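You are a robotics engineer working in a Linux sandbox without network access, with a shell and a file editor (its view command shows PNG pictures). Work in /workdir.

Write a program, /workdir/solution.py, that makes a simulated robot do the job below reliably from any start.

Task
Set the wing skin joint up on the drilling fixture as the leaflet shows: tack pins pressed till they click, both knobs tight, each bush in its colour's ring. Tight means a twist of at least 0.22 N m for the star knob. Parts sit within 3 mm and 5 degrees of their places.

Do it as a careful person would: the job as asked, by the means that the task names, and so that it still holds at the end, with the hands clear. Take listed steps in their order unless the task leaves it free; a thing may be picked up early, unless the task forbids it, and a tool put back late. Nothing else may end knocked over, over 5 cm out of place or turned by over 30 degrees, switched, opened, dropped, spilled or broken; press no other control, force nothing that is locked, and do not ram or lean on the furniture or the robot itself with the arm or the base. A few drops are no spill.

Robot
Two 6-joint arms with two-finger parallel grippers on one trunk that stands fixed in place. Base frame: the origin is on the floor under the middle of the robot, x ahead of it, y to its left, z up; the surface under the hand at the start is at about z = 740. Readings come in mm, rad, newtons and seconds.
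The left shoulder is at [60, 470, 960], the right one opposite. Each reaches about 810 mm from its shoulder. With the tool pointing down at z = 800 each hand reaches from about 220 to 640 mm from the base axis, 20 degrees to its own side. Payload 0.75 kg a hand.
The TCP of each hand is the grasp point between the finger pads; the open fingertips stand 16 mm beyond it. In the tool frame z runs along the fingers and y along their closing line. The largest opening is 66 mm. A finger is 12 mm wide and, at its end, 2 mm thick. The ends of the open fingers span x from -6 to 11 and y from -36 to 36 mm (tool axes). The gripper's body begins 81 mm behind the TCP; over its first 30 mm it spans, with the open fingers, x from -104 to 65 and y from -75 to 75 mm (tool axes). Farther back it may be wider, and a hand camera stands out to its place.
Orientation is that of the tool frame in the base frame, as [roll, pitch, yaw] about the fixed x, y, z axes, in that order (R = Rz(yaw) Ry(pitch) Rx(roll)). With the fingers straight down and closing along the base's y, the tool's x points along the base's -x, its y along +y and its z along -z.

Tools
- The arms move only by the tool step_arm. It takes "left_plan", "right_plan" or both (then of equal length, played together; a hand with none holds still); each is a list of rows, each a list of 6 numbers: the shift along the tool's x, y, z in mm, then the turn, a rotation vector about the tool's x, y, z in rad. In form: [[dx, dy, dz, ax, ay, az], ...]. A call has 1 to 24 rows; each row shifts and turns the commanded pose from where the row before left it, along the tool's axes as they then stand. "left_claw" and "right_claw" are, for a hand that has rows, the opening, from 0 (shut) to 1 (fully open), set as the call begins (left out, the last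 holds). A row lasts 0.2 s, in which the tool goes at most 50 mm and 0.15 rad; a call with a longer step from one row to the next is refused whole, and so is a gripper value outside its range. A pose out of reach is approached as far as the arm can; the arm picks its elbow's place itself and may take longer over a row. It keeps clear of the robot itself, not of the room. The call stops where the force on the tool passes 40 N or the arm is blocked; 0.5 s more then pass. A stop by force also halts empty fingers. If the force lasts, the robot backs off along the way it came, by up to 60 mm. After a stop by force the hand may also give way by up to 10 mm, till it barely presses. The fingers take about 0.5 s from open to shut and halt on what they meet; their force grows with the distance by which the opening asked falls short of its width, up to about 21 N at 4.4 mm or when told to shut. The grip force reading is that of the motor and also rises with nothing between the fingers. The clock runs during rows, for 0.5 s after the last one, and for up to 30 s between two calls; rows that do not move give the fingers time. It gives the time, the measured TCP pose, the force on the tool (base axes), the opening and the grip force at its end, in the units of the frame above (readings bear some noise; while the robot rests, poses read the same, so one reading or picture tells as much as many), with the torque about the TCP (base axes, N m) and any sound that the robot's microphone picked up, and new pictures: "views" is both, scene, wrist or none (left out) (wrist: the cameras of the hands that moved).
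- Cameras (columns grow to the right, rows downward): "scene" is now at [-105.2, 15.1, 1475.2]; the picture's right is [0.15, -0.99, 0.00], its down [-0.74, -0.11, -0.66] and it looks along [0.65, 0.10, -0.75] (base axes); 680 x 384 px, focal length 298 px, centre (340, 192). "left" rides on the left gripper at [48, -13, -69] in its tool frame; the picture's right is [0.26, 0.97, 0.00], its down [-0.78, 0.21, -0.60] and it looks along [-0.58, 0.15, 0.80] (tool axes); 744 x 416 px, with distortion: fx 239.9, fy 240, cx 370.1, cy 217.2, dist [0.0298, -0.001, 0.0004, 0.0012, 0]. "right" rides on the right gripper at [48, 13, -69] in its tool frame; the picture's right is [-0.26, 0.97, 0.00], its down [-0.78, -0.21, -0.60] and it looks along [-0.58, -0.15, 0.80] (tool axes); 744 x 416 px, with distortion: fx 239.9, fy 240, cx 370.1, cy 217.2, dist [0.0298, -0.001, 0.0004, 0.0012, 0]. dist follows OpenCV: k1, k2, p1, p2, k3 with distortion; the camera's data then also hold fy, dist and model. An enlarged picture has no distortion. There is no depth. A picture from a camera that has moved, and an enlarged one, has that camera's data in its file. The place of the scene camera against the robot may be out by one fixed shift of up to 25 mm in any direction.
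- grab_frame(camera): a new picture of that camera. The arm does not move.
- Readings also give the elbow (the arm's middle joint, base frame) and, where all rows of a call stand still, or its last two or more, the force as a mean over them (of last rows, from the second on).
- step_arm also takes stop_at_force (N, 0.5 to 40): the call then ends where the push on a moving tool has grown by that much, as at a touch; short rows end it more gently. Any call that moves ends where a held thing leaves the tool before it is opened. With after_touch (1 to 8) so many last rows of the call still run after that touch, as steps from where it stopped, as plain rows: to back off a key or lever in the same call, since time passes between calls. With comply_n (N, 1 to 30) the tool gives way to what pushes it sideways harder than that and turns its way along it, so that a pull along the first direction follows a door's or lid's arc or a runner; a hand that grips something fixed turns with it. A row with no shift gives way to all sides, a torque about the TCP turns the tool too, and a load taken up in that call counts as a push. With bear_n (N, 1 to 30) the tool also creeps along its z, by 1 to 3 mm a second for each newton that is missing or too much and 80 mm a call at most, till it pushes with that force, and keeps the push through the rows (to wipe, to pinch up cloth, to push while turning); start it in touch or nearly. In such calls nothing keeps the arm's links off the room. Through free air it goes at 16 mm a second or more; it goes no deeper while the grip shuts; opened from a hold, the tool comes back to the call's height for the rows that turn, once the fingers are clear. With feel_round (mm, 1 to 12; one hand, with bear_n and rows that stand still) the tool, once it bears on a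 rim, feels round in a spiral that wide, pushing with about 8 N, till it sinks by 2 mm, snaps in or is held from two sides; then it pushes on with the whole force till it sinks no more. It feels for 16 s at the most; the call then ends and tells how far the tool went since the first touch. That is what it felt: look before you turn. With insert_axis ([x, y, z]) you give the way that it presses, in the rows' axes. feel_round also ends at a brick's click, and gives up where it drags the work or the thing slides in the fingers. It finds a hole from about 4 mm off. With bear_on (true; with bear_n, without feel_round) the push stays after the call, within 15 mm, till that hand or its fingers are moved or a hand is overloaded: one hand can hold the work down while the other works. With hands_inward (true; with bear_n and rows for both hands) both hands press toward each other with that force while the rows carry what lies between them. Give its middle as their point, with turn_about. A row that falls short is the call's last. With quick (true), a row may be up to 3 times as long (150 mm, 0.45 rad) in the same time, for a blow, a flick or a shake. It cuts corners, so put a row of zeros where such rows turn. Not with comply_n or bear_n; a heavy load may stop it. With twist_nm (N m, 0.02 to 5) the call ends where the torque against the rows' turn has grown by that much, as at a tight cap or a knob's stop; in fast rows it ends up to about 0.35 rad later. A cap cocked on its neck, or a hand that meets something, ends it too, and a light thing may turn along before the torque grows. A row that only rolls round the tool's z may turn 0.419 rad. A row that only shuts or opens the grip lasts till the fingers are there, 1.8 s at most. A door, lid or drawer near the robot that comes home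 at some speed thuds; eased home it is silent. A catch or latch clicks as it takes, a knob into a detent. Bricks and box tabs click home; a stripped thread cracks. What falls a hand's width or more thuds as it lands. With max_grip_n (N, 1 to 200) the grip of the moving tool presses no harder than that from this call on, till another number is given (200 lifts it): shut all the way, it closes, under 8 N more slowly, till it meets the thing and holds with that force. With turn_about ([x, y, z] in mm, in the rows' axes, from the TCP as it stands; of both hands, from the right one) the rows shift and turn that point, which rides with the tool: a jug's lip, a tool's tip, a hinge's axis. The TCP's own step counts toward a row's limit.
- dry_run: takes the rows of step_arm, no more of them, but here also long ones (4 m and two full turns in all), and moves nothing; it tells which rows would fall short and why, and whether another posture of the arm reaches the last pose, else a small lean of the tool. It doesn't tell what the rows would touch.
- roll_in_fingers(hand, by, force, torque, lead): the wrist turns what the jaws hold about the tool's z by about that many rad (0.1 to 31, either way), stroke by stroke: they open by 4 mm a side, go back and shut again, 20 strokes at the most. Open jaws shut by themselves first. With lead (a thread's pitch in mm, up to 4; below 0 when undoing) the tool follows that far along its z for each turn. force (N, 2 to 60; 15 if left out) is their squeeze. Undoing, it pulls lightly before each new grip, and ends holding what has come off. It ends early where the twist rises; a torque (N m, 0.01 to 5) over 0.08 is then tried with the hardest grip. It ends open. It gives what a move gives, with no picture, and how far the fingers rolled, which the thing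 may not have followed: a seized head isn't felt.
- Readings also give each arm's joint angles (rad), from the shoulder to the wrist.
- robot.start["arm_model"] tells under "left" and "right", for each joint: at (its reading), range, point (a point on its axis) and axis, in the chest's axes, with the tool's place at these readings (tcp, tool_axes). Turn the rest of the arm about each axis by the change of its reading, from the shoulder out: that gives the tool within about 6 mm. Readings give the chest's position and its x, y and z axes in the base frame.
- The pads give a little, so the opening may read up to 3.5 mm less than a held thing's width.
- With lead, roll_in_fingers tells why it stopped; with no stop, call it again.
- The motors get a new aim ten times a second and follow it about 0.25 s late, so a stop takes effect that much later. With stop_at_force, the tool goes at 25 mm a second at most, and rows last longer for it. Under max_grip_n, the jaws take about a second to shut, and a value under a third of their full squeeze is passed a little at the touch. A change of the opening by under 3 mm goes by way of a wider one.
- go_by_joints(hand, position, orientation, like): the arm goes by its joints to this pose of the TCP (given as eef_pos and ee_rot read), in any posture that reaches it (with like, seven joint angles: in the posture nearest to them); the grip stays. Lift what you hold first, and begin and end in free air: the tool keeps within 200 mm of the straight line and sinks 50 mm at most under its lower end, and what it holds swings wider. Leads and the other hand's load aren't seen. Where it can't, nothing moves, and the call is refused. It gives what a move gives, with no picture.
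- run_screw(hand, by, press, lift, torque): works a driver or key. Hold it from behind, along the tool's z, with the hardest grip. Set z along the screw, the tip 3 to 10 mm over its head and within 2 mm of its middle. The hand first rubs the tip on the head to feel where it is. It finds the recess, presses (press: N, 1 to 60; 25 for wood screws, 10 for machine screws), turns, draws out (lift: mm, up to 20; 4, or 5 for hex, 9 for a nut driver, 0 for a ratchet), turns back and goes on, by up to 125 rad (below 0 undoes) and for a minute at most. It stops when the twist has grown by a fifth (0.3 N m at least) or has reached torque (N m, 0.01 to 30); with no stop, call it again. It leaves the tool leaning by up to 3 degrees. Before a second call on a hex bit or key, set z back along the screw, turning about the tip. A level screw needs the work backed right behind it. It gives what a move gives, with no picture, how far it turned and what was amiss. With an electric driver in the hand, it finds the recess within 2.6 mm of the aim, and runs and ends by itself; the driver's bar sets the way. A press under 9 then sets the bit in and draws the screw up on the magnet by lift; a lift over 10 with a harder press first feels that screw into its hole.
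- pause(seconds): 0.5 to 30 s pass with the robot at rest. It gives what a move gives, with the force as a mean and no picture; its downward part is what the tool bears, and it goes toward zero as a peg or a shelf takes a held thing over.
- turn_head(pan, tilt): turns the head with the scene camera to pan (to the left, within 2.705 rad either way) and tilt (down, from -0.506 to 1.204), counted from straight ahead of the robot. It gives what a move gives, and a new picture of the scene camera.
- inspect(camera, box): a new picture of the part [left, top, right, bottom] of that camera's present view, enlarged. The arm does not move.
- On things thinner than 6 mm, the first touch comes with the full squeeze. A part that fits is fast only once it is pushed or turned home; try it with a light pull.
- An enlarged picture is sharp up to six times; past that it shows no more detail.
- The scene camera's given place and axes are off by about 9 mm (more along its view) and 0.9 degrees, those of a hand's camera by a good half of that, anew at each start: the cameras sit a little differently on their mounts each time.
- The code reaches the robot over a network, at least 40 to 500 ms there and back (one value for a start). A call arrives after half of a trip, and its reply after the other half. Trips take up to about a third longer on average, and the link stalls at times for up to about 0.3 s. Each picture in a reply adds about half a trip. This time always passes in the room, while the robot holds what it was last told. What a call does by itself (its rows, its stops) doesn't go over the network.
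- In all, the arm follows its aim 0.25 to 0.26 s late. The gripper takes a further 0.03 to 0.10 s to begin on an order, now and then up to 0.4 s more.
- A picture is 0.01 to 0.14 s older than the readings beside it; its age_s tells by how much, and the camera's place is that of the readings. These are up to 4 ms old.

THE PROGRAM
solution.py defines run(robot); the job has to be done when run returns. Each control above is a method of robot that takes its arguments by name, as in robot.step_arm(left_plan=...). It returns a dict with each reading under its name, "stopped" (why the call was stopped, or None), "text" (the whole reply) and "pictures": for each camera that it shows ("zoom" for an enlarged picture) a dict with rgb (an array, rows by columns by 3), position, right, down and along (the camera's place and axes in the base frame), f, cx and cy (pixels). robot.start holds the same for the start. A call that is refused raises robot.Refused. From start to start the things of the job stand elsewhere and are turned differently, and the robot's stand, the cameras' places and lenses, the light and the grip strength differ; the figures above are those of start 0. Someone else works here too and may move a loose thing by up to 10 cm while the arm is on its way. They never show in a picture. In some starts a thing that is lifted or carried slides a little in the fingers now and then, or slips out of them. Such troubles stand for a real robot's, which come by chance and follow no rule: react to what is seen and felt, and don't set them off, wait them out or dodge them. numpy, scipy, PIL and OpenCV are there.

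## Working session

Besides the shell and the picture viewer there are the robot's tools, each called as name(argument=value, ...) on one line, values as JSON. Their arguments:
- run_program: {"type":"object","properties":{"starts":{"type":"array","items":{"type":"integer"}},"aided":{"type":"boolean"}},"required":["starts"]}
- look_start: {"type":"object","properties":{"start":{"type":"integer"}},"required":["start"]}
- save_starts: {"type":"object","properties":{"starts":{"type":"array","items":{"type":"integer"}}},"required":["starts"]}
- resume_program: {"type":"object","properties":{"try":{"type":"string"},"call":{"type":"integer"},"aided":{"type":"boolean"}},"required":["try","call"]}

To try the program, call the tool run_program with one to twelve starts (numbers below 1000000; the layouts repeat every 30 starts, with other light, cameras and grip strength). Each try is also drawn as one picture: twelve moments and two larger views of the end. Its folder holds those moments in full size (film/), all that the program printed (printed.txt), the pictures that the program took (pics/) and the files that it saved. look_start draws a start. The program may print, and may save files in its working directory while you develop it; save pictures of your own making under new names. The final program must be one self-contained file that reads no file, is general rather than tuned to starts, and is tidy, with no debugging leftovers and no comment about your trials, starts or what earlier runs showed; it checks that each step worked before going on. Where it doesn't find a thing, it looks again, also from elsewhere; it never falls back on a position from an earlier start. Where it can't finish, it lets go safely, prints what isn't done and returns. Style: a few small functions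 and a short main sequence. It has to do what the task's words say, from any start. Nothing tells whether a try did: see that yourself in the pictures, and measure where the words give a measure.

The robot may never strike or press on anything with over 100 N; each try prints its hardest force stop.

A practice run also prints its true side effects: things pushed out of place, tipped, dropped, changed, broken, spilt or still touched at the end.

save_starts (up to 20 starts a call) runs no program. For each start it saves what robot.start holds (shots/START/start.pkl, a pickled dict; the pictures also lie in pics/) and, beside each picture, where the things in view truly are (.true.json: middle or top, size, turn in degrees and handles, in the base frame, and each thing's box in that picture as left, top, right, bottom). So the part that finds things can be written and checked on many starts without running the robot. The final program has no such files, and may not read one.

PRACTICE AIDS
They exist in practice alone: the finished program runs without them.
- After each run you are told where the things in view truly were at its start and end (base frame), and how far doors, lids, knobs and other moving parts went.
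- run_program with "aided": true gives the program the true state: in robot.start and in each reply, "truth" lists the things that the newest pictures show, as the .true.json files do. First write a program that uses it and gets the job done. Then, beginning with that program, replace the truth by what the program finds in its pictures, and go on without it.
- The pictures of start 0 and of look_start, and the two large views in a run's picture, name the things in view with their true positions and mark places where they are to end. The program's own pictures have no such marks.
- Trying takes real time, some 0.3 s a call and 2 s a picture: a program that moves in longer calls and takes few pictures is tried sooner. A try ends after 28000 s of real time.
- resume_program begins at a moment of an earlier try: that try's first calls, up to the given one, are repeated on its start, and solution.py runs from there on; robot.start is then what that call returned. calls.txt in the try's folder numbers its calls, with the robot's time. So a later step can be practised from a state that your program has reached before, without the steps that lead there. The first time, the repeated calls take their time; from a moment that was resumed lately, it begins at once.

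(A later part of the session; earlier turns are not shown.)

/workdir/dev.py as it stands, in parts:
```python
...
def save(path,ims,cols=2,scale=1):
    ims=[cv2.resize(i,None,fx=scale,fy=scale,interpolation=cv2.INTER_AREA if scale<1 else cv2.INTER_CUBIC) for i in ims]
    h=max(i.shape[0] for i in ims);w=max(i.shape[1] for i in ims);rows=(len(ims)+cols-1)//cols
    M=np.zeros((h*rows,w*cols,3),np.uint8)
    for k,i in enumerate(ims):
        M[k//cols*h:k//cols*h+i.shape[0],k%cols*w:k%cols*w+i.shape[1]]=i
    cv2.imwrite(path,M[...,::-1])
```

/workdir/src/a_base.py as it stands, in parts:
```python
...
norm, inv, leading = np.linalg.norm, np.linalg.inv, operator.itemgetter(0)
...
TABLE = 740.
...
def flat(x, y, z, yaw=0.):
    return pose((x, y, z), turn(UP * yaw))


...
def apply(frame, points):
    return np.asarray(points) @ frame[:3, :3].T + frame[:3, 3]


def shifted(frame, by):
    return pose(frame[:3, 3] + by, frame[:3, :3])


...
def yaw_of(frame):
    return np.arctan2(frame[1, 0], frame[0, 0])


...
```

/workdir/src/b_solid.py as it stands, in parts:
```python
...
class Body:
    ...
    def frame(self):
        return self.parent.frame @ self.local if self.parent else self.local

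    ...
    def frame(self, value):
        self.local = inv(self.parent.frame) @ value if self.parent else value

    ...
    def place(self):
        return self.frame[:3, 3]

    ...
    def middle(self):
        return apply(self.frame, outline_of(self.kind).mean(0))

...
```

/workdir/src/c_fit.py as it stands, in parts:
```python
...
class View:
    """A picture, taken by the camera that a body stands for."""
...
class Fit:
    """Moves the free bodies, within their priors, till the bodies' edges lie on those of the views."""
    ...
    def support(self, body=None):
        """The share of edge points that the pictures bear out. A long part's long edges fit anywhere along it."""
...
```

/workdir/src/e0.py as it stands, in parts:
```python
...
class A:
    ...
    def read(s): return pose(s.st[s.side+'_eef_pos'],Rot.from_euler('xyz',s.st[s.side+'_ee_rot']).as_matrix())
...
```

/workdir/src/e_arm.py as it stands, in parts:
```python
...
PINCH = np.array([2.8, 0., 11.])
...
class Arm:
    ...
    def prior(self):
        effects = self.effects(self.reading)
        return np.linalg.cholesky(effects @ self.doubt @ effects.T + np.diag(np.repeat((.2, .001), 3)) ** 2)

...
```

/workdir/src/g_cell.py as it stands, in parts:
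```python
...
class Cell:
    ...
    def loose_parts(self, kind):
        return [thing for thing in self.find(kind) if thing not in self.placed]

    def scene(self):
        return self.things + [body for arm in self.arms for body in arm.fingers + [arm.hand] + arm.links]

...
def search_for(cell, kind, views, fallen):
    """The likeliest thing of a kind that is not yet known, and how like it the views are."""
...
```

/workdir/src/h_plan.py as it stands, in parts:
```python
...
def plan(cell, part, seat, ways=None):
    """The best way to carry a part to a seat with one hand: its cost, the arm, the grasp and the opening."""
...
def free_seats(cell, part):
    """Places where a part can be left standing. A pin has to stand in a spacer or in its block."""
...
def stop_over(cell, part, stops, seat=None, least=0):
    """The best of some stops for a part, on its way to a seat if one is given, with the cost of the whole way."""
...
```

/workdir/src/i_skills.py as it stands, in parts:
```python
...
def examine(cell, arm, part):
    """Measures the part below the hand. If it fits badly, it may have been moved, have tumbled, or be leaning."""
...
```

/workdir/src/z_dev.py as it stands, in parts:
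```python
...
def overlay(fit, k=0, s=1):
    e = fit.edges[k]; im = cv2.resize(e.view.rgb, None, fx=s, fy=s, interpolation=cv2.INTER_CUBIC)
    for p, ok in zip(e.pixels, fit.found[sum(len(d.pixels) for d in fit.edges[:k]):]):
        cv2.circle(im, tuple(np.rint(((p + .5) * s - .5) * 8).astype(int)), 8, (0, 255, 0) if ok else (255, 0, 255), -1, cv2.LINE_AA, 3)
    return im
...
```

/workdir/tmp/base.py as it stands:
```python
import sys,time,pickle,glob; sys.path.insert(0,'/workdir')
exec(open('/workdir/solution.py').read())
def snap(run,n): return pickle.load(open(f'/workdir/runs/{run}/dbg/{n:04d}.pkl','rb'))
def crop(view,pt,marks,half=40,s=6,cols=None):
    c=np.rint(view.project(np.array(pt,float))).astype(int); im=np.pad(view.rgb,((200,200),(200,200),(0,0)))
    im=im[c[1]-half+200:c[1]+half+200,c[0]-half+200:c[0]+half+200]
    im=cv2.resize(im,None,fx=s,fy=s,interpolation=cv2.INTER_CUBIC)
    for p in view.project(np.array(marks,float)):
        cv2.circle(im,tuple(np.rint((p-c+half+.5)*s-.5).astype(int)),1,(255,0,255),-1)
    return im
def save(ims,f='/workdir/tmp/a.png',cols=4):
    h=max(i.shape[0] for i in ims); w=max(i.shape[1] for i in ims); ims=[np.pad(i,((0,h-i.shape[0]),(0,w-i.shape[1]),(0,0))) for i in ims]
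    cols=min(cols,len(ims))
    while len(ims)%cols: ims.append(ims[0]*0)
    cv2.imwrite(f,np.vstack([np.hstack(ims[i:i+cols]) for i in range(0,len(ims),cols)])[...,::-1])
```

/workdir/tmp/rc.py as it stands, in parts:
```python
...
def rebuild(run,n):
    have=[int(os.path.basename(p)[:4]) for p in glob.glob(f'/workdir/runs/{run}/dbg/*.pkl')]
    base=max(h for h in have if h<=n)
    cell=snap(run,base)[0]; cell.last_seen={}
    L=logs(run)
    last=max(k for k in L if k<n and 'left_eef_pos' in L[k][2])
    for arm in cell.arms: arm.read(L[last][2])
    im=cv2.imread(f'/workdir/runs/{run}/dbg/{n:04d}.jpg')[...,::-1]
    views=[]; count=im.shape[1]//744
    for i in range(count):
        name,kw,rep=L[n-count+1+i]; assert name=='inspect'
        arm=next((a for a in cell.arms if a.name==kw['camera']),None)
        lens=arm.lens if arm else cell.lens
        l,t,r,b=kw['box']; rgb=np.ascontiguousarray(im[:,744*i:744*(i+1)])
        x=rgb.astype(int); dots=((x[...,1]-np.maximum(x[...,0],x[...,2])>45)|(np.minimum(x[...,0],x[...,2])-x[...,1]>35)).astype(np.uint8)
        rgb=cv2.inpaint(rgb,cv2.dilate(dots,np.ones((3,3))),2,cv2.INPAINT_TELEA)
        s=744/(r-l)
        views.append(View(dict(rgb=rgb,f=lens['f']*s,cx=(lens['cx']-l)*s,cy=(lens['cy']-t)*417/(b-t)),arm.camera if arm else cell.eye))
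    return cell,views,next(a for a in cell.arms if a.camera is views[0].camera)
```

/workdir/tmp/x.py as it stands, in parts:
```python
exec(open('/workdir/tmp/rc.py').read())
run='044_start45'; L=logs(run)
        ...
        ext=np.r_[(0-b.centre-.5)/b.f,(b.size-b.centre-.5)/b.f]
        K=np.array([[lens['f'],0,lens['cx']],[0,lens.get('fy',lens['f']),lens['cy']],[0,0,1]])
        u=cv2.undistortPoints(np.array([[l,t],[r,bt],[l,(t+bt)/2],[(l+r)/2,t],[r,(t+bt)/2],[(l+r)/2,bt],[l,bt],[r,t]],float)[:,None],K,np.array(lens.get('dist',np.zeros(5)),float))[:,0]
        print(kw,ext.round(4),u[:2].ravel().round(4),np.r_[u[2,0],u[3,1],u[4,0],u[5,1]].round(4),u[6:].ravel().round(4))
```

```bash
cd /workdir && python - <<'EOF'
s=open('tmp/rc.py').read()
a=s.index("        s=744/(r-l)"); b=s.index("    return cell,views")
s=s[:a]+'''        K=np.array([[lens['f'],0,lens['cx']],[0,lens.get('fy',lens['f']),lens['cy']],[0,0,1]])
        u=cv2.undistortPoints(np.array([[l,(t+b)/2],[(l+r)/2,t],[r,(t+b)/2],[(l+r)/2,b]],float)[:,None],K,np.array(lens.get('dist',np.zeros(5)),float))[:,0]
        lo,hi=np.r_[u[0,0],u[1,1]],np.r_[u[2,0],u[3,1]]
        if not arm: rgb=cv2.resize(rgb,(680,384),interpolation=cv2.INTER_AREA)
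        size=np.array(rgb.shape[1::-1]); f=(size/(hi-lo)).min(); c=size/2-f*(lo+hi)/2
        views.append(View(dict(rgb=rgb,f=f,cx=c[0],cy=c[1]),arm.camera if arm else cell.eye))
'''+s[b:]
open('tmp/rc.py','w').write(s)
EOF
grep -v "settle\|anchor\|text:\| check " runs/044_start45/out.txt | awk '$1>=454 && $1<=575' | cut -c1-170; echo;  grep -v "settle\|anchor\|text:\| check " runs/044_start36/out.txt | awk '$1>=490 && $1<=560' | cut -c1-170
```

```text
 454   1038   814 look spacer 0.80/127 fixture 0.78/374 skin 0.99/142 skin 0.93/204 stringer 0.98/412 pin 0.90/52 pin 0.79/161 |x| 2.0
 454   1038   815 released spacer 0.80 off [-0.342 -0.44  -1.211  0.007  0.003  0.   ]
 454   1038   815 direct 10.2 stop-over 2.2 least 1.4
 454   1038   815 ==== jig [ 462. -211.  740.] -> [345.   0. 740.] cost 0.3 ('right', np.float64(5.0), 66.0)
 460   1058   826 look jig 0.96/762 |x| 1.4
 460   1058   826 examined 0.96 [ 462. -211.  750.] [0. 0. 1.]
 463   1064   829 pick width 57.8 miss [ 0.094  1.865  1.055  0.002 -0.001  0.001]
 469   1077   841 look jig 0.98/1128 fixture 0.84/157 skin 0.87/75 stringer 1.00/3 |x| 1.1
 469   1077   841 in hand [-0.054  0.029 -0.322  0.002 -0.003  0.002] hand [-0.499 -0.215  0.158  0.003 -0.     0.   ]
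 476   1090   851 look jig 0.98/437 fixture 0.94/141 skin 0.00/0 skin 0.94/128 stringer 1.00/33 |x| 1.4
 476   1090   851 released jig 0.98 off [ 2.484 -0.06   0.     0.     0.    -0.015]
 476   1090   851 ==== jig [348.  -0. 740.] -> [510.  30. 800.] cost 1.9 ('left', np.float64(25.0), 66.0)
 482   1112   864 look jig 0.99/1038 |x| 3.0
 482   1112   864 examined 0.99 [348.   0. 750.] [0. 0. 1.]
 486   1124   872 pick width 58.0 miss [ 0.782  0.116 -0.176 -0.007 -0.008  0.005]
 492   1139   889 !! dev drop jig at [492.  24. 862.]
 499   1152   904   maybe 0.04 [561.  30. 750.] [0. 0. 1.]
 499   1152   904   maybe 0.04 [513.  27. 806.] [-0.   -0.01  1.  ]
 499   1152   904   maybe -0.13 [560. -14. 750.] [0. 0. 1.]
 499   1152   905   maybe 0.09 [493. -13. 828.] [-0.    0.03  1.  ]
 499   1152   905   maybe -0.20 [563.  70. 750.] [0. 0. 1.]
 499   1152   905   maybe 0.09 [510.  74. 819.] [0.11 0.08 0.99]
 500   1152   911   askew 0.44 [528.  49. 791.] [ 0.95 -0.14  0.29] [ 0.2   0.95 -0.22]
 500   1152   911   askew 0.47 [509.   1. 795.] [-0.78  0.01 -0.62] [ 0.04  1.   -0.03]
 500   1152   912   askew 0.43 [530.  49. 789.] [ 0.95 -0.13  0.29] [ 0.2   0.96 -0.22]
 500   1152   912   askew 0.35 [507.  34. 802.] [-0.74 -0.03 -0.67] [ 0.04  0.99 -0.1 ]
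 500   1152   912   askew 0.46 [517.  43. 803.] [ 0.96 -0.02  0.27] [ 0.02  1.   -0.02]
 500   1152   913   askew 0.29 [535.  42. 783.] [0.35 0.05 0.93] [ 0.07  0.99 -0.08]
 500   1152   913   askew 0.32 [533.  42. 785.] [0.35 0.05 0.94] [ 0.08  0.99 -0.09]
 500   1152   913   askew 0.33 [503.  97. 824.] [ 0.75 -0.02  0.66] [ 0.17  0.97 -0.16]
 500   1152   914   askew 0.49 [497.   3. 809.] [-0.77  0.   -0.63] [ 0.02  1.   -0.02]
 500   1152   914   askew 0.43 [516. -14. 793.] [-0.37  0.1  -0.93] [-0.14  0.98  0.17]
 500   1152   914   askew 0.27 [485.  27. 833.] [-0.99  0.04 -0.11] [ 0.04  1.   -0.04]
 500   1152   915   askew 0.41 [500.  24. 811.] [-0.97  0.06 -0.25] [ 0.08  0.99 -0.09]
 500   1152   915   askew 0.31 [500.  83. 808.] [-0.74 -0.04 -0.68] [ 0.06  0.99 -0.12]
 500   1152   915   askew 0.33 [495.  25. 822.] [ 0.97  0.   -0.22] [-0.    1.    0.01]
 500   1152   916   maybe 0.08 [517.  43. 803.] [ 0.96 -0.01  0.26]
 500   1152   916   maybe 0.14 [509.   2. 795.] [-0.78  0.01 -0.63]
 500   1152   916   maybe 0.36 [498.   4. 809.] [-0.76  0.   -0.64]
 501   1152   925   askew 0.33 [518.  51. 801.] [0.71 0.05 0.71] [ 0.07  0.99 -0.13]
 501   1152   926   askew 0.58 [518.  29. 802.] [0.96 0.1  0.28] [-0.15  0.97  0.17]
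 501   1152   926   askew 0.46 [511.   2. 792.] [-0.79  0.01 -0.62] [ 0.04  1.   -0.04]
 501   1152   926   askew 0.39 [519. -22. 796.] [0.77 0.01 0.63] [-0.24  0.93  0.29]
 501   1152   927   askew 0.52 [528.  -2. 779.] [-0.35 -0.01 -0.94] [ 0.02  1.   -0.02]
 501   1152   927   askew 0.47 [531.  40. 787.] [ 0.96 -0.05  0.26] [ 0.07  0.99 -0.08]
 501   1152   927   askew 0.35 [523. -17. 799.] [0.75 0.04 0.66] [-0.05  1.   -0.01]
 501   1152   928   askew 0.26 [536.  44. 781.] [0.35 0.06 0.94] [ 0.09  0.99 -0.1 ]
 501   1152   928   askew 0.33 [495.  25. 822.] [ 0.97 -0.   -0.22] [0. 1. 0.]
 501   1152   928   askew 0.33 [495.  25. 822.] [ 0.97 -0.   -0.22] [0. 1. 0.]
 501   1152   929   askew 0.15 [537.  -2. 780.] [ 0.33 -0.01  0.94] [-0.    1.    0.01]
 501   1152   929   askew 0.28 [511.  87. 795.] [-0.74 -0.04 -0.67] [ 0.09  0.98 -0.16]
 501   1152   929   askew 0.32 [512.  24. 814.] [-0.96  0.02 -0.29] [ 0.03  1.   -0.04]
 501   1152   930   askew 0.27 [520. -65. 795.] [ 0.72 -0.02  0.69] [ 0.09  0.99 -0.07]
 501   1152   930   maybe 0.13 [531.  41. 787.] [ 0.97 -0.05  0.25]
 501   1152   930   maybe 0.13 [528.  -1. 779.] [-0.35 -0.01 -0.94]
 501   1152   930   maybe 0.29 [518.  29. 802.] [0.96 0.1  0.28]
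 501   1152   930 find jig 0.36 (array([497.7,   3.5, 808.5]), array([-0.76,  0.  , -0.64]))
 501   1152   934 ==== jig [505.   4. 815.] -> [345. -30. 740.] cost 37.3 ('right', np.float64(104.0), np.float64(28.0))
 505   1187   950 look jig 0.51/195 |x| 5.2
 505   1187   953 examined 0.52 [499.   4. 808.] [-0.76  0.01 -0.66]
 511   1208   981 pick width 24.5 miss [15.072 -8.331 -2.449  0.017 -0.021 -0.037]
 511   1208   981 !! the fingers missed the jig
 519   1223  1004 ==== jig [508.   4. 816.] -> [345.  60. 740.] cost 39.1 ('left', np.float64(104.0), np.float64(28.0))
 523   1239  1017 look jig 0.47/245 |x| 3.4
 523   1239  1019 examined 0.57 [498.   7. 811.] [-0.71  0.01 -0.71]
 528   1253  1034 pick width 13.5 miss [ 1.446  3.373 -4.136  0.014  0.005  0.037]
 535   1266  1052 look jig 0.37/319 fixture 0.92/217 skin 0.96/52 |x| 6.9
 535   1266  1053 again 0.30289256198347103
 535   1266  1054 again 0.30289256198347103
 535   1266  1054 again 0.30289256198347103
 535   1266  1055 again 0.30289256198347103
 535   1266  1055 again 0.42155172413793107
 535   1266  1056 again 0.42155172413793107
 535   1266  1056 again 0.42155172413793107
 546   1290  1082 look jig 0.29/149 fixture 0.78/31 skin 1.00/29 |x| 1.6
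 546   1290  1083 released jig 0.29 off [ 2.467 -0.168  0.     0.     0.    -0.031]
 546   1290  1083 ==== jig [348.  60. 740.] -> [510.  30. 800.] cost 2.2 ('left', np.float64(25.0), 66.0)
 550   1299  1092 look jig 0.28/510 |x| 3.4
 550   1299  1096 examined 0.28 [348.  60. 750.] [0. 0. 1.]
 550   1299  1096 !! the jig is not where it was
 559   1320  1116   maybe 0.60 [347.  78. 750.] [0. 0. 1.]
 559   1320  1116 find jig 0.60 (array([347.1,  78.1, 750. ]), array([0., 0., 1.]))
 559   1320  1117 ==== jig [347.  78. 740.] -> [510.  30. 800.] cost 4.1 ('left', np.float64(20.0), 66.0)
 563   1333  1128 look jig 0.70/807 |x| 3.1
 563   1333  1128 examined 0.70 [348.  79. 750.] [0. 0. 1.]
 567   1343  1135 pick width 57.8 miss [ 0.961 -0.549  1.069  0.001  0.004  0.003]
 573   1358  1149 !! dev drop jig at [403.  50. 868.]

 491   1201   954 @ pushed 0 s 0.6 l [-1.9 -1.9] z [-1.7 -1.7] roll -0.01 -0.01 F [ 0.4  2.4 10.1]
 496   1206   962 look spacer 0.86/157 fixture 0.89/493 skin 0.70/128 skin 0.97/209 stringer 0.51/373 pin 0.90/44 pin 0.89/111 |x| 2.1
 496   1206   962 released spacer 0.86 off [ 0.746 -0.459 -1.166  0.002 -0.014 -0.   ]
 496   1206   962 ==== jig [ 441. -312.  740.] -> [493. -61. 800.] cost 2.1 ('right', np.float64(20.0), 66.0)
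 502   1225   978 look jig 0.98/820 |x| 1.1
 502   1225   978 examined 0.98 [ 441. -312.  750.] [0. 0. 1.]
 506   1232   984 pick width 57.7 miss [-0.964  1.157  0.346 -0.001  0.009 -0.   ]
 512   1249  1002 !! dev drop jig at [ 503. -179.  873.]
 520   1263  1017   maybe -0.18 [ 534. -200.  750.] [0. 0. 1.]
 520   1263  1017   maybe -0.11 [ 540. -168.  750.] [0. 0. 1.]
 520   1263  1018   maybe -0.21 [ 529. -221.  750.] [0. 0. 1.]
 521   1263  1023   askew 0.68 [ 478. -162.  814.] [-0.65  0.15 -0.74] [ 0.33  0.94 -0.1 ]
 521   1263  1023   askew 0.68 [ 478. -162.  814.] [-0.65  0.15 -0.74] [ 0.33  0.94 -0.1 ]
 521   1263  1023   askew 0.60 [ 486. -168.  816.] [ 0.64 -0.16  0.75] [ 0.25  0.97 -0.01]
 521   1263  1024   askew 0.61 [ 487. -168.  815.] [ 0.64 -0.16  0.75] [ 0.25  0.97 -0.01]
 521   1263  1024   askew 0.59 [ 486. -168.  815.] [ 0.64 -0.16  0.75] [ 0.24  0.97 -0.  ]
 521   1263  1024   askew 0.62 [ 486. -167.  816.] [ 0.64 -0.16  0.75] [ 0.26  0.96 -0.03]
 521   1263  1024   askew 0.58 [ 479. -176.  809.] [-0.64  0.18 -0.75] [0.1  0.98 0.16]
 521   1263  1025   askew 0.67 [ 479. -163.  812.] [-0.65  0.15 -0.75] [ 0.32  0.94 -0.09]
 521   1263  1025   askew 0.67 [ 479. -163.  812.] [-0.65  0.15 -0.75] [ 0.32  0.95 -0.08]
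 521   1263  1025   askew 0.54 [ 480. -184.  806.] [-0.64  0.15 -0.75] [ 0.32  0.94 -0.09]
 521   1263  1025   askew 0.41 [ 455. -210.  837.] [ 0.64 -0.2   0.74] [-0.05  0.95  0.3 ]
 521   1263  1026   askew 0.15 [ 491. -165.  804.] [ 0.92 -0.25  0.29] [ 0.28  0.96 -0.05]
 521   1263  1026   askew 0.13 [ 483. -167.  812.] [ 0.93 -0.22  0.29] [ 0.24  0.97 -0.  ]
 521   1263  1026   askew 0.59 [ 483. -164.  819.] [ 0.64 -0.15  0.75] [ 0.33  0.94 -0.1 ]
 521   1263  1027   maybe 0.36 [ 479. -163.  812.] [-0.65  0.15 -0.75]
 521   1263  1027   maybe 0.39 [ 478. -162.  814.] [-0.65  0.15 -0.75]
 521   1263  1027   maybe 0.40 [ 478. -162.  814.] [-0.65  0.15 -0.74]
 522   1263  1035   askew 0.72 [ 478. -162.  814.] [-0.65  0.15 -0.74] [ 0.33  0.94 -0.1 ]
 522   1263  1035   askew 0.60 [ 486. -169.  816.] [ 0.64 -0.16  0.75] [0.23 0.97 0.01]
 522   1263  1036   askew 0.59 [ 486. -168.  815.] [ 0.64 -0.16  0.75] [ 0.25  0.97 -0.01]
 522   1263  1036   askew 0.71 [ 479. -163.  812.] [-0.65  0.15 -0.75] [ 0.32  0.94 -0.09]
 522   1263  1036   askew 0.61 [ 486. -168.  815.] [ 0.64 -0.16  0.75] [ 0.25  0.97 -0.01]
 522   1263  1037   askew 0.66 [ 504. -178.  790.] [ 0.72 -0.17  0.68] [ 0.26  0.96 -0.04]
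 522   1263  1037   askew 0.47 [ 462. -197.  822.] [-0.65  0.2  -0.74] [-0.02  0.96  0.27]
 522   1263  1037   askew 0.70 [ 479. -163.  812.] [-0.65  0.15 -0.75] [ 0.31  0.95 -0.08]
 522   1263  1037   askew 0.70 [ 479. -164.  812.] [-0.65  0.15 -0.75] [ 0.31  0.95 -0.08]
 522   1263  1038   askew 0.52 [ 468. -177.  821.] [-0.65  0.16 -0.74] [ 0.29  0.96 -0.05]
 522   1263  1038   askew 0.44 [ 461. -224.  826.] [ 0.71 -0.15  0.69] [-0.08  0.95  0.3 ]
 522   1263  1038   askew 0.11 [ 480. -168.  815.] [ 0.94 -0.2   0.29] [0.19 0.98 0.05]
 522   1263  1038   askew 0.11 [ 477. -168.  818.] [ 0.94 -0.18  0.3 ] [0.17 0.98 0.07]
 522   1263  1039   askew 0.61 [ 487. -167.  815.] [ 0.64 -0.15  0.75] [ 0.27  0.96 -0.03]
 522   1263  1039   maybe 0.35 [ 480. -163.  812.] [-0.65  0.15 -0.75]
 522   1263  1039   maybe 0.36 [ 479. -163.  812.] [-0.65  0.15 -0.75]
 522   1263  1039   maybe 0.39 [ 478. -162.  814.] [-0.65  0.15 -0.75]
 522   1263  1039 find jig 0.40 (array([ 477.6, -162. ,  814. ]), array([-0.65,  0.15, -0.74]))
 522   1263  1042 ==== jig [ 484. -164.  821.] -> [328. -91. 740.] cost 45.5 ('right', np.float64(104.0), np.float64(28.0))
 526   1292  1056 look jig 0.92/231 |x| 1.1
 526   1292  1056 examined 0.92 [ 477. -161.  815.] [-0.65  0.15 -0.75]
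 530   1301  1065 pick width 14.7 miss [ 3.993  2.192 -0.56   0.007 -0.012  0.   ]
 536   1313  1084 look jig 0.95/859 fixture 0.91/221 skin 0.94/107 |x| 2.6
 536   1313  1084 in hand [-0.675  0.09   2.023 -0.001 -0.024  0.001] hand [-0.312 -0.074 -0.674  0.001 -0.004 -0.001]
 543   1326  1099 look jig 0.98/420 fixture 0.80/55 skin 0.91/71 stringer 1.00/23 |x| 2.1
 543   1326  1099 released jig 0.98 off [-4.618  1.286  0.     0.     0.     0.012]
 543   1326  1100 ==== jig [324. -90. 740.] -> [493. -61. 800.] cost 1.7 ('right', np.float64(20.0), 66.0)
 547   1334  1108 look jig 0.98/1037 |x| 1.5
 547   1334  1108 examined 0.98 [324. -90. 750.] [0. 0. 1.]
 550   1340  1112 pick width 57.8 miss [ 0.171  1.577  0.866  0.002 -0.002  0.004]
 556   1355  1131 !! dev drop jig at [465. -58. 868.]
```

```bash
cd /workdir && grep -v "settle\|anchor\|text:\| check \|maybe" runs/044_start44/out.txt | awk '$1>=52 && $1<=310' | cut -c1-150; grep -v "settle\|anchor\|text:\| check \|maybe" runs/043_start36/out.txt | head -40 | cut -c1-150
```

```text
  52    156   133 look board 1.00/263 |x| 1.5
  52    156   133 examined 1.00 [325. 332. 748.] [0. 0. 1.]
  56    166   138 pick width 49.1 miss [ 0.033  1.072 -0.233  0.001  0.006  0.002]
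  62    182   147 !! dev drop board at [501.  82. 869.]
  70    198   161 find board 0.86 (array([501.7,  84.4, 775.4]), array([-0.01, -0.08,  1.  ]))
  70    198   162 ==== board [502.  85. 768.] -> [505.  26. 752.] cost 3.7 ('left', np.float64(20.0), np.float64(66.0))
  74    211   170 look board 0.98/257 |x| 4.9
  74    211   170 examined 0.98 [504.  85. 773.] [-0.01 -0.14  0.99]
  78    221   174 pick width 49.5 miss [ 0.531  1.043 -0.206  0.01  -0.005  0.03 ]
  83    234   182 !! dev drop board at [502.  57. 855.]
  91    248   194 find board 0.87 (array([499.1,  57.8, 775.2]), array([-0.01, -0.05,  1.  ]))
  91    248   195 ==== board [499.  58. 768.] -> [505.  26. 752.] cost 1.8 ('left', np.float64(25.0), np.float64(66.0))
  95    262   202 look board 0.78/226 |x| 5.8
  95    262   202 examined 0.78 [502.  58. 772.] [-0.01 -0.1   0.99]
  99    272   206 pick width 49.7 miss [ 1.455  1.465  1.607  0.012 -0.008  0.033]
 104    280   215 look board 0.96/275 fixture 0.90/979 |x| 3.6
 104    280   215 in hand [-1.048 -0.21   1.375 -0.005  0.008  0.003] hand [ 0.544  1.178 -1.694  0.007  0.001  0.005]
 110    291   226 look board 0.95/248 fixture 0.91/1067 |x| 1.6
 110    291   226 in hand [ 0.415 -0.042 -0.431  0.001  0.002  0.001] hand [-0.31  -0.444 -0.109  0.     0.001 -0.001]
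 110    291   226 @ pushed 0 s -1.1 l [-0.4 -0.7] z [0.8 0.5] roll -0.01 0.00 F [ 5.5  4.8 11.7]
 115    296   232 look board 0.97/241 fixture 0.91/1109 |x| 1.7
 115    296   232 released board 0.97 off [ 0.459 -1.064  0.748 -0.001 -0.013 -0.   ]
 115    296   234 direct 18.0 stop-over 11.8 least 6.5
 115    296   234 ==== skin [507. 443. 740.] -> [415. 446. 740.] cost 0.4 ('left', np.float64(1.0), np.float64(20.0))
 119    310   243 look skin 0.97/486 |x| 1.5
 119    310   243 examined 0.97 [507. 447. 745.] [0. 0. 1.]
 123    320   248 pick width 3.5 miss [ 0.456  0.707 -0.626  0.003 -0.002  0.005]
 129    330   258 look skin 0.98/306 |x| 0.8
 129    330   258 in hand [-0.267  0.159 -0.046  0.006 -0.004  0.005] hand [ 0.177  0.171 -0.027  0.001  0.002  0.   ]
 137    343   269 look skin 0.98/140 |x| 2.0
 137    343   269 released skin 0.98 off [ 0.511 -0.529  0.     0.     0.    -0.003]
 137    343   270 ==== skin [415. 445. 740.] -> [543.  26. 768.] cost 11.3 ('left', np.float64(40.0), np.float64(20.0))
 141    352   277 look skin 0.96/344 |x| 2.0
 141    352   277 examined 0.96 [413. 447. 745.] [0. 0. 1.]
 145    362   283 pick width 3.6 miss [ 0.396  0.283  0.122  0.007 -0.005  0.   ]
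 152    385   299 !! dev drop skin at [526. 142. 861.]
 160    399   313 find skin 0.64 (array([610.8, 136.4, 772.8]), array([-0.06,  0.09,  0.99]))
 160    399   315 direct 22.6 stop-over 13.6 least 9.4
 160    399   315 ==== skin [505. 294. 740.] -> [415. 296. 740.] cost 0.3 ('left', np.float64(1.0), np.float64(20.0))
 164    413   322 look skin 0.95/433 |x| 1.2
 164    413   322 examined 0.95 [505. 291. 745.] [0. 0. 1.]
 168    421   325 pick width 3.6 miss [ 2.736  0.656  2.695 -0.004 -0.005  0.002]
 173    430   332 look skin 0.87/292 fixture 0.87/355 board 0.90/19 |x| 1.5
 173    430   332 in hand [-0.45   0.083 -0.022 -0.     0.018  0.006] hand [-0.45  -0.194  0.467  0.    -0.001  0.001]
 180    441   340 look skin 0.96/133 fixture 0.79/69 |x| 1.7
 180    441   340 released skin 0.96 off [ 1.007 -0.624  0.     0.     0.    -0.001]
 180    441   340 ==== skin [416. 295. 740.] -> [543.  26. 768.] cost 13.4 ('left', np.float64(40.0), np.float64(20.0))
 185    456   350 look skin 0.94/536 |x| 2.2
 185    456   350 examined 0.94 [415. 291. 745.] [0. 0. 1.]
 189    466   354 pick width 3.4 miss [ 0.468  0.396  0.248  0.001 -0.007 -0.001]
 195    482   364 !! dev drop skin at [492. 134. 862.]
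 204    498   380 recheck skin 0.72 [634. 137. 745.]
 205    498   387   askew 0.81 [519. 144. 758.] [-0.22  0.38 -0.9 ] [-0.91 -0.41  0.05]
 205    498   387   askew 0.81 [519. 144. 758.] [-0.23  0.38 -0.9 ] [-0.91 -0.41  0.05]
 205    498   388   askew 0.27 [500. 139. 792.] [-0.45  0.71 -0.55] [-0.69 -0.66 -0.29]
 205    498   388   askew 0.81 [517. 144. 760.] [-0.23  0.38 -0.9 ] [-0.91 -0.41  0.06]
 205    498   388   askew 0.26 [483. 147. 819.] [-0.41  0.91 -0.01] [-0.91 -0.41 -0.12]
 205    498   388   askew 0.85 [509. 135. 786.] [ 0.19 -0.43  0.88] [-0.91 -0.42 -0.01]
 205    498   389   askew 0.84 [507. 143. 780.] [-0.2   0.42 -0.88] [-0.91 -0.42  0.  ]
 205    498   389   askew 0.33 [503. 143. 794.] [ 0.32 -0.62  0.71] [-0.8  -0.58 -0.15]
 205    498   389   askew 0.84 [509. 135. 786.] [ 0.19 -0.43  0.88] [-0.91 -0.42 -0.01]
 205    498   389   askew 0.22 [485. 143. 796.] [ 0.47 -0.57  0.68] [-0.75 -0.66 -0.04]
 205    498   389   askew 0.30 [489. 139. 806.] [-0.37  0.77  0.52] [-0.91 -0.42 -0.01]
 205    498   390   askew 0.21 [483. 143. 799.] [ 0.47 -0.57  0.68] [-0.75 -0.66 -0.04]
 205    498   390   askew 0.35 [489. 122. 781.] [ 0.4  -0.87 -0.28] [-0.91 -0.42  0.01]
 205    498   390   askew 0.12 [492. 126. 787.] [-0.56  0.81 -0.18] [-0.82 -0.52  0.23]
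 205    498   391 find skin 0.78 (array([509.1, 135.7, 786.3]), array([ 0.19, -0.43,  0.88]))
 205    498   392 ==== skin [507. 140. 783.] -> [415. 296. 740.] cost 43.4 ('left', np.float64(35.0), np.float64(20.0))
 209    523   399 look skin 0.94/317 |x| 1.1
 209    523   399 examined 0.94 [508. 135. 788.] [ 0.2  -0.43  0.88]
 217    556   413 !! the left hand does not get to its place
 224    569   425 ==== skin [505. 140. 785.] -> [415. 296. 740.] cost 46.4 ('left', np.float64(35.0), np.float64(20.0))
 228    582   433 look skin 0.94/335 |x| 0.8
 228    582   433 examined 0.94 [508. 135. 789.] [ 0.2  -0.43  0.88]
 236    615   446 !! the left hand does not get to its place
 244    630   457 ==== skin [505. 140. 785.] -> [415. 296. 740.] cost 48.3 ('left', np.float64(40.0), np.float64(20.0))
 248    643   464 look skin 0.93/352 |x| 1.5
 248    643   464 examined 0.93 [508. 135. 788.] [ 0.2  -0.43  0.88]
 253    655   469 pick width 3.3 miss [ 1.56   3.328 -0.548 -0.028 -0.017  0.009]
 260    675   483 look skin 0.87/422 fixture 0.87/348 board 0.90/19 |x| 2.6
 260    675   483 in hand [ 0.7    0.449 -1.351 -0.02   0.017  0.025] hand [-0.378  0.118 -0.933  0.001  0.004 -0.001]
 266    684   489 look skin 0.89/147 fixture 0.89/100 |x| 2.6
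 266    684   489 released skin 0.89 off [-3.9   -0.065  0.     0.     0.    -0.003]
 266    684   490 ==== skin [411. 296. 740.] -> [543.  26. 768.] cost 13.6 ('left', np.float64(40.0), np.float64(20.0))
 272    705   500 look skin 0.95/518 |x| 1.7
 272    705   500 examined 0.95 [411. 299. 745.] [0. 0. 1.]
 276    715   505 pick width 3.4 miss [ 0.736  2.061 -0.565 -0.    -0.011  0.017]
 282    736   517 !! dev drop skin at [533. 104. 855.]
 291    750   534   askew 0.32 [215. 707. 780.] [1.   0.04 0.06] [ 0.05 -0.99 -0.13]
 291    750   534   askew 0.28 [210. 689. 784.] [1.   0.05 0.08] [ 0.06 -0.99 -0.16]
 291    750   534   askew 0.33 [212. 730. 771.] [0.98 0.02 0.21] [ 0.05 -0.99 -0.12]
 291    750   534   askew 0.29 [220. 708. 776.] [-1.   -0.03  0.04] [ 0.02 -1.   -0.07]
 291    750   534   askew 0.15 [213. 694. 770.] [0.86 0.14 0.49] [ 0.16 -0.99  0.  ]
 291    750   535   askew 0.47 [222. 690. 774.] [-0.91  0.01 -0.41] [ 0.02 -1.   -0.06]
 291    750   535   askew 0.39 [226. 687. 766.] [-0.91  0.01 -0.41] [-0.01 -1.   -0.  ]
 291    750   535   askew 0.33 [211. 740. 767.] [ 0.89 -0.01  0.45] [ 0.01 -1.   -0.03]
 291    750   535   askew 0.35 [219. 712. 781.] [ 0.99 -0.06 -0.09] [-0.05 -0.99  0.09]
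 291    750   535   askew 0.11 [210. 713. 765.] [0.75 0.1  0.65] [ 0.14 -0.99 -0.02]
 291    750   535   askew 0.33 [206. 722. 782.] [ 1.    0.08 -0.04] [ 0.07 -0.98 -0.18]
 291    750   535   askew 0.08 [208. 691. 788.] [-0.96 -0.17  0.22] [ 0.16 -0.98 -0.08]
 291    750   536   askew 0.11 [233. 680. 771.] [-0.99  0.04 -0.15] [-0.05 -1.    0.08]
 291    750   536   askew 0.19 [219. 698. 778.] [-0.98 -0.11  0.17] [ 0.08 -0.98 -0.19]
 292    750   542   askew 0.35 [205. 689. 774.] [1.   0.01 0.03] [-0.01  1.    0.04]
 292    750   542   askew 0.37 [205. 691. 775.] [1.   0.02 0.03] [-0.03  1.    0.08]
 292    750   542   askew 0.34 [205. 698. 775.] [1.   0.02 0.02] [-0.02  1.    0.06]
 292    750   542   askew 0.34 [205. 697. 779.] [ 0.99  0.04 -0.16] [-0.03  1.    0.08]
 292    750   543   askew 0.16 [216. 699. 766.] [0.89 0.15 0.42] [-0.18  0.98  0.05]
 292    750   543   askew 0.35 [215. 672. 790.] [-0.91  0.01 -0.41] [-0.15  0.93  0.34]
 292    750   543   askew 0.18 [213. 692. 772.] [0.89 0.14 0.43] [-0.21  0.97  0.1 ]
 292    750   543   askew 0.40 [226. 686. 766.] [-0.91  0.01 -0.41] [-0.01  1.    0.05]
 292    750   543   askew 0.16 [220. 714. 762.] [0.7  0.02 0.71] [-0.09  0.99  0.06]
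 292    750   544   askew 0.17 [221. 705. 759.] [0.68 0.03 0.73] [-0.07  1.    0.02]
 292    750   544   askew 0.32 [227. 687. 764.] [-0.91  0.01 -0.41] [0.   1.   0.02]
 292    750   544   askew 0.31 [223. 679. 773.] [-0.91  0.01 -0.41] [ 0.04  1.   -0.06]
 292    750   544   askew 0.30 [207. 696. 773.] [ 0.46 -0.04 -0.89] [ 0.03  1.   -0.03]
 292    750   545   askew 0.12 [234. 686. 762.] [-0.99  0.   -0.13] [-0.    1.    0.02]
 292    750   545 find skin 0.40 (array([222.5, 689.4, 774.2]), array([-0.91,  0.01, -0.41]))
 292    750   546 ==== skin [228. 689. 773.] -> [415. 296. 740.] cost 26.1 ('left', np.float64(104.0), np.float64(19.6))
 296    774   555 look skin 0.25/69 |x| 0.8
 296    774   556 examined 0.25 [224. 692. 772.] [-0.91  0.01 -0.41]
 296    774   556 !! the skin is not where it was
 304    792   572 recheck skin 0.80 [634. 138. 745.]
 305    792   578   askew 0.42 [214. 704. 770.] [1.   0.01 0.03] [ 0.01 -1.   -0.04]
 305    792   578   askew 0.34 [215. 716. 773.] [ 1.   -0.   -0.01] [-0.   -1.   -0.02]
 305    792   578   askew 0.36 [212. 729. 771.] [0.98 0.02 0.21] [ 0.04 -0.99 -0.11]
 305    792   579   askew 0.19 [215. 698. 770.] [0.9  0.14 0.41] [ 0.12 -0.99  0.08]
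 305    792   579   askew 0.49 [221. 688. 778.] [-0.91  0.01 -0.41] [ 0.03 -1.   -0.08]
 305    792   579   askew 0.24 [218. 693. 783.] [-1.   -0.07  0.03] [ 0.06 -0.99 -0.15]
 305    792   579   askew 0.14 [229. 688. 771.] [-0.9  -0.1  -0.43] [ 0.06 -0.99  0.12]
 305    792   579   askew 0.38 [207. 735. 773.] [ 0.8  -0.02  0.6 ] [ 0.02 -1.   -0.06]
 305    792   579   askew 0.35 [219. 712. 781.] [ 0.99 -0.06 -0.09] [-0.05 -0.99  0.09]
 305    792   580   askew 0.11 [214. 721. 762.] [0.7  0.06 0.71] [ 0.06 -1.    0.03]
 305    792   580   askew 0.33 [206. 723. 782.] [ 1.    0.08 -0.05] [ 0.07 -0.98 -0.17]
 305    792   580   askew 0.10 [226. 667. 785.] [-0.99  0.02 -0.17] [-0.03 -1.    0.03]
 305    792   580   askew 0.26 [219. 691. 779.] [-1.   -0.01  0.05] [ 0.01 -1.   -0.04]
 305    792   580   askew 0.22 [224. 715. 765.] [-0.65 -0.08 -0.76] [-0.09 -0.98  0.18]
 305    792   581 find skin 0.58 (array([207.2, 735.3, 773.3]), array([ 0.8 , -0.02,  0.6 ]))
 305    792   582 ==== skin [201. 735. 773.] -> [340. 356. 740.] cost 34.2 ('left', np.float64(76.0), np.float64(19.6))
 309    814   590 look skin 0.21/75 |x| 2.3
 309    814   592 examined 0.24 [206. 738. 774.] [ 0.79 -0.01  0.62]
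 309    814   592 !! the skin is not where it was
 478   1128   638   askew 0.82 [ 468. -198.  808.] [-0.74  0.09  0.66] [0.22 0.97 0.11]
 478   1128   638   askew 0.82 [ 468. -198.  808.] [-0.74  0.09  0.67] [0.22 0.97 0.1 ]
 478   1128   638   askew 0.37 [ 478. -199.  796.] [ 0.72 -0.23  0.65] [0.25 0.97 0.07]
 478   1128   639   askew 0.36 [ 460. -198.  816.] [ 0.72 -0.23  0.66] [0.25 0.97 0.07]
 478   1128   639   askew 0.32 [ 450. -177.  828.] [-0.63  0.17 -0.75] [ 0.33  0.94 -0.06]
 478   1128   639   askew 0.30 [ 456. -187.  820.] [-0.62  0.22 -0.75] [ 0.37  0.93 -0.02]
 478   1128   640   askew 0.83 [ 468. -198.  808.] [-0.74  0.09  0.67] [0.22 0.97 0.1 ]
 478   1128   640   askew 0.83 [ 468. -198.  808.] [-0.73  0.09  0.67] [0.22 0.97 0.1 ]
 478   1128   641   askew 0.82 [ 468. -198.  808.] [-0.75  0.1   0.66] [0.22 0.97 0.1 ]
 478   1128   641   askew 0.83 [ 468. -198.  808.] [-0.73  0.09  0.67] [0.22 0.97 0.1 ]
 478   1128   641   askew 0.22 [ 458. -229.  804.] [-0.17  0.23 -0.96] [0.12 0.97 0.21]
 478   1128   642   askew 0.83 [ 468. -198.  808.] [-0.73  0.09  0.67] [0.22 0.97 0.1 ]
 478   1128   642   askew 0.69 [ 472. -199.  803.] [ 0.65 -0.06 -0.75] [0.21 0.97 0.11]
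 478   1128   643   askew 0.22 [ 451. -229.  810.] [-0.21  0.14 -0.97] [0.22 0.97 0.1 ]
 478   1128   644 recheck jig 0.61 [ 468. -198.  808.]
 478   1128   648 ==== jig [ 476. -199.  801.] -> [358.  -1. 740.] cost 42.9 ('right', np.float64(1.0), 66.0)
 483   1165   664 look jig 0.98/514 |x| 2.5
 483   1165   664 examined 0.98 [ 467. -197.  808.] [-0.76  0.1   0.65]
 491   1182   679 pick width 57.7 miss [-5.253 -1.281  2.045 -0.009 -0.005 -0.005]
 498   1198   696 look jig 0.99/1026 fixture 0.91/201 skin 0.21/23 stringer 0.00/0 |x| 5.2
 498   1198   696 in hand [-0.737 -0.577  0.805 -0.016 -0.042  0.033] hand [-0.663  0.398  0.732 -0.011 -0.001 -0.007]
 505   1212   707 look jig 0.98/559 fixture 0.90/121 skin 0.00/0 skin 0.00/0 stringer 0.55/18 |x| 3.9
 505   1212   707 released jig 0.98 off [1.316 0.234 0.    0.    0.    0.016]
 505   1212   708 ==== jig [360.  -1. 740.] -> [493. -61. 800.] cost 1.5 ('right', np.float64(25.0), 66.0)
 509   1221   716 look jig 0.99/1041 |x| 1.4
 509   1221   716 examined 0.99 [360.   0. 750.] [0. 0. 1.]
 513   1230   724 pick width 57.8 miss [ 0.653  0.056  1.418 -0.001 -0.007 -0.001]
 519   1241   737 look jig 0.95/1054 fixture 0.78/240 skin 0.50/2 skin 0.27/100 stringer 0.61/194 pin 0.77/10 pin 0.15/9 pin 1.00/3 pin 0.14/8 spacer 
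 519   1241   737 in hand [-0.11   0.112 -0.007 -0.002 -0.004  0.002] hand [ 0.383  0.406 -1.519 -0.005 -0.014 -0.002]
 527   1271   762 look jig 0.96/1059 fixture 0.71/275 skin 0.93/13 skin 0.25/93 stringer 0.54/148 pin 0.14/1 pin 0.16/10 pin 0.60/3 pin 0.07/4 spacer 
 527   1271   762 in hand [ 0.144  0.153 -3.114 -0.02   0.022  0.015] hand [ 0.891  0.031 -0.289 -0.001 -0.     0.   ]
 527   1271   762 @ felt s 0.3 l [2.4 1.5] z [19.8 20.9] roll 0.29 -0.00 F [-1.8  2.3  3.3]
 533   1280   778 look jig 0.96/1116 fixture 0.87/381 skin 0.98/59 skin 0.21/89 stringer 0.46/136 pin 0.44/4 pin 0.12/7 pin 1.00/2 pin 0.10/6 spacer 0
 533   1280   778 in hand [-0.173 -0.017  0.323  0.006 -0.049 -0.006] hand [ 0.115  0.093 -0.337  0.002  0.01   0.001]
 533   1280   778 @ pushed 0 s -0.1 l [1.7 0.7] z [19.1  2.3] roll -0.01 0.05 F [ 1.5 -2.1 13.3]
 537   1288   796 look jig 0.95/1089 fixture 0.86/413 skin 0.93/94 skin 0.21/83 stringer 0.49/122 pin 0.71/22 pin 0.11/8 pin 1.00/2 pin 0.08/5 spacer 
 537   1288   796 in hand [ 0.076 -0.036 -0.308  0.001  0.027 -0.004] hand [ 0.461  0.205 -0.132  0.001  0.002  0.004]
 537   1288   796 @ pushed 1 s 0.5 l [-0.2  0.7] z [10.5  1.9] roll -0.00 0.03 F [-5.8  4.4  6. ]
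 541   1297   814 look jig 0.95/1074 fixture 0.84/413 skin 0.94/94 skin 0.21/94 stringer 0.52/125 pin 0.85/29 pin 0.10/8 pin 0.08/5 spacer 0.56/15 spa
 541   1297   814 in hand [ 0.014  0.017 -0.304 -0.001  0.011 -0.002] hand [ 0.218 -0.101  0.058  0.001  0.     0.002]
```

```bash
cd /workdir && cat > tmp/t4.py <<'EOF'
exec(open('/workdir/tmp/rc.py').read())
CASES=dict(a=('044_start45',505,'jig',(492,24,1.57)),b=('044_start45',523,'jig',(499,4,1.57)),c=('044_start45',563,'jig',(348,60,1.57)),
 d=('044_start36',526,'jig',(503,-179,1.3)),e=('044_start44',209,'skin',(492,134,.6)),f=('044_start44',95,'board',(502,57,1.4)),
 g=('043_start36',483,'jig',(480,-150,1.4)),h=('044_start44',74,'board',(501,82,1.2)))
shown=[]
show=lambda f:0
for key in sys.argv[1]:
    run,n,kind,(x,y,yaw)=CASES[key]
    if key=='g':
        import shutil; shutil.copy('/workdir/runs/043_start36/dbg/0505.pkl','/workdir/runs/043_start36/dbg/0001.pkl')
    cell,views,arm=rebuild(run,n)
    for a in cell.arms: a.held=None
    old=min(cell.loose_parts(kind),key=lambda p: norm(p.place-(400,300,740)) if kind=='skin' else 0); cell.things.remove(old)
    if key=='e': cell.loose_parts('skin')[0].frame=shifted(flat(*cell.loose_parts('skin')[0].place[:2],740,yaw_of(cell.loose_parts('skin')[0].frame)),(24,0,0))
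    cell.last_seen[kind]=flat(x,y,TABLE+40,yaw)
    cell.look=lambda arm,points,bodies,free=(),from_head=False: Fit(views,bodies,cell.scene(),{arm.hand:arm.prior(),**dict(free)})
    cell.view=lambda *a: views[1]
    out=[]; note=lambda t: out.append(t) if 'askew' not in t or len(sys.argv)>2 else 0
    t=time.time()
    score,part=search_for(cell,kind,[views[1]],True)
    print(key,run,n,kind,'search',round(score,2),part.middle.round(),part.frame[:3,2].round(2),f'{time.time()-t:.0f}s'); print(*out,sep='\n'); out.clear()
    cell.things.append(part)
    fits=[]; arm.learn=lambda fit: (out.append(f'OK {fit.support(part):.2f}'),fits.append(fit))
    t=time.time()
    try: examine(cell,arm,part)
    except Trouble as e: out.append(f'!! {e}')
    print('  examine',part.middle.round(),part.frame[:3,2].round(2),f'{time.time()-t:.0f}s'); print(*out,sep='\n'); out.clear()
    if fits: shown+= [cv2.resize(overlay(fits[0],k),(744,417)) for k in (0,1)]
    if part in cell.things:
        t=time.time(); cost,stop=stop_over(cell,part,free_seats(cell,part)[:12])
        print('  plan',round(cost,1),stop and stop.frame[:3,3],f'{time.time()-t:.0f}s')
        if stop:
            c,a,g,o=plan(cell,part,stop); print('   ',a.name,o,'pinch',apply(g,PINCH).round(),'hand z',(part.frame@g)[:3,2].round(2),'y',(part.frame@g)[:3,1].round(2))
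        pickle.dump((cell,part),open(f'/workdir/tmp/case_{key}.pkl','wb'))
    sys.stdout.flush()
if shown: save(shown,f'/workdir/tmp/{sys.argv[1][0]}.png',2)
EOF
export OMP_NUM_THREADS=1; (timeout 550 python tmp/t4.py abc > tmp/o1.txt 2>&1 & timeout 550 python tmp/t4.py defg > tmp/o2.txt 2>&1; wait); cat tmp/o1.txt tmp/o2.txt
```

```text
a 044_start45 505 jig search 0.43 [499.  25. 825.] [0.22 0.02 0.97] 6s
  maybe 0.06 [556.  36. 747.] [0. 0. 1.]
  maybe 0.09 [491.  25. 825.] [-0.01 -0.    1.  ]
  maybe -0.08 [556.  36. 745.] [ 0.  0. -1.]
  maybe 0.13 [492.  31. 823.] [ 0.01 -0.03 -1.  ]
  maybe 0.28 [558.  80. 747.] [0. 0. 1.]
  maybe -0.13 [556.  80. 745.] [ 0. -0. -1.]
  maybe 0.01 [571.  32. 747.] [0. 0. 1.]
  maybe 0.43 [499.  25. 825.] [0.22 0.02 0.97]
  maybe 0.14 [571.  32. 745.] [-0.    0.02 -1.  ]
  maybe 0.27 [501.  26. 823.] [-0.16 -0.   -0.99]
  maybe 0.18 [510.  28. 803.] [-0.97 -0.01 -0.25]
  examine [494.  24. 824.] [0.38 0.   0.93] 0s
examined 0.90 [494.  24. 824.] [0.38 0.   0.93]
OK 0.90
  plan 12.4 [345.148   0.005 740.   ] 0s
    left 66.0 pinch [0. 0. 1.] hand z [-0.12 -0.48 -0.87] y [ 0.99 -0.   -0.14]
Traceback (most recent call last):
  File "/workdir/tmp/t4.py", line 34, in <module>
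    pickle.dump((cell,part),open(f'/workdir/tmp/case_{key}.pkl','wb'))
    ~~~~~~~~~~~^^^^^^^^^^^^^^^^^^^^^^^^^^^^^^^^^^^^^^^^^^^^^^^^^^^^^^^
_pickle.PicklingError: Can't pickle <function <lambda> at 0x7fd76dab1ee0>: attribute lookup <lambda> on __main__ failed
d 044_start36 526 jig search 0.43 [ 496. -176.  796.] [ 0.72 -0.18  0.67] 4s
  maybe 0.43 [ 496. -176.  796.] [ 0.72 -0.18  0.67]
  examine [ 482. -167.  814.] [ 0.72 -0.18  0.67] 0s
examined 0.84 [ 482. -167.  814.] [ 0.72 -0.18  0.67]
OK 0.84
  plan 37.7 [ 328.122 -210.827  740.   ] 0s
    right 66.0 pinch [-20.   0.   1.] hand z [-0.46  0.38 -0.8 ] y [-0.81  0.18  0.55]
Traceback (most recent call last):
  File "/workdir/tmp/t4.py", line 34, in <module>
    pickle.dump((cell,part),open(f'/workdir/tmp/case_{key}.pkl','wb'))
    ~~~~~~~~~~~^^^^^^^^^^^^^^^^^^^^^^^^^^^^^^^^^^^^^^^^^^^^^^^^^^^^^^^
_pickle.PicklingError: Can't pickle <function <lambda> at 0x7efd60893d80>: attribute lookup <lambda> on __main__ failed
```

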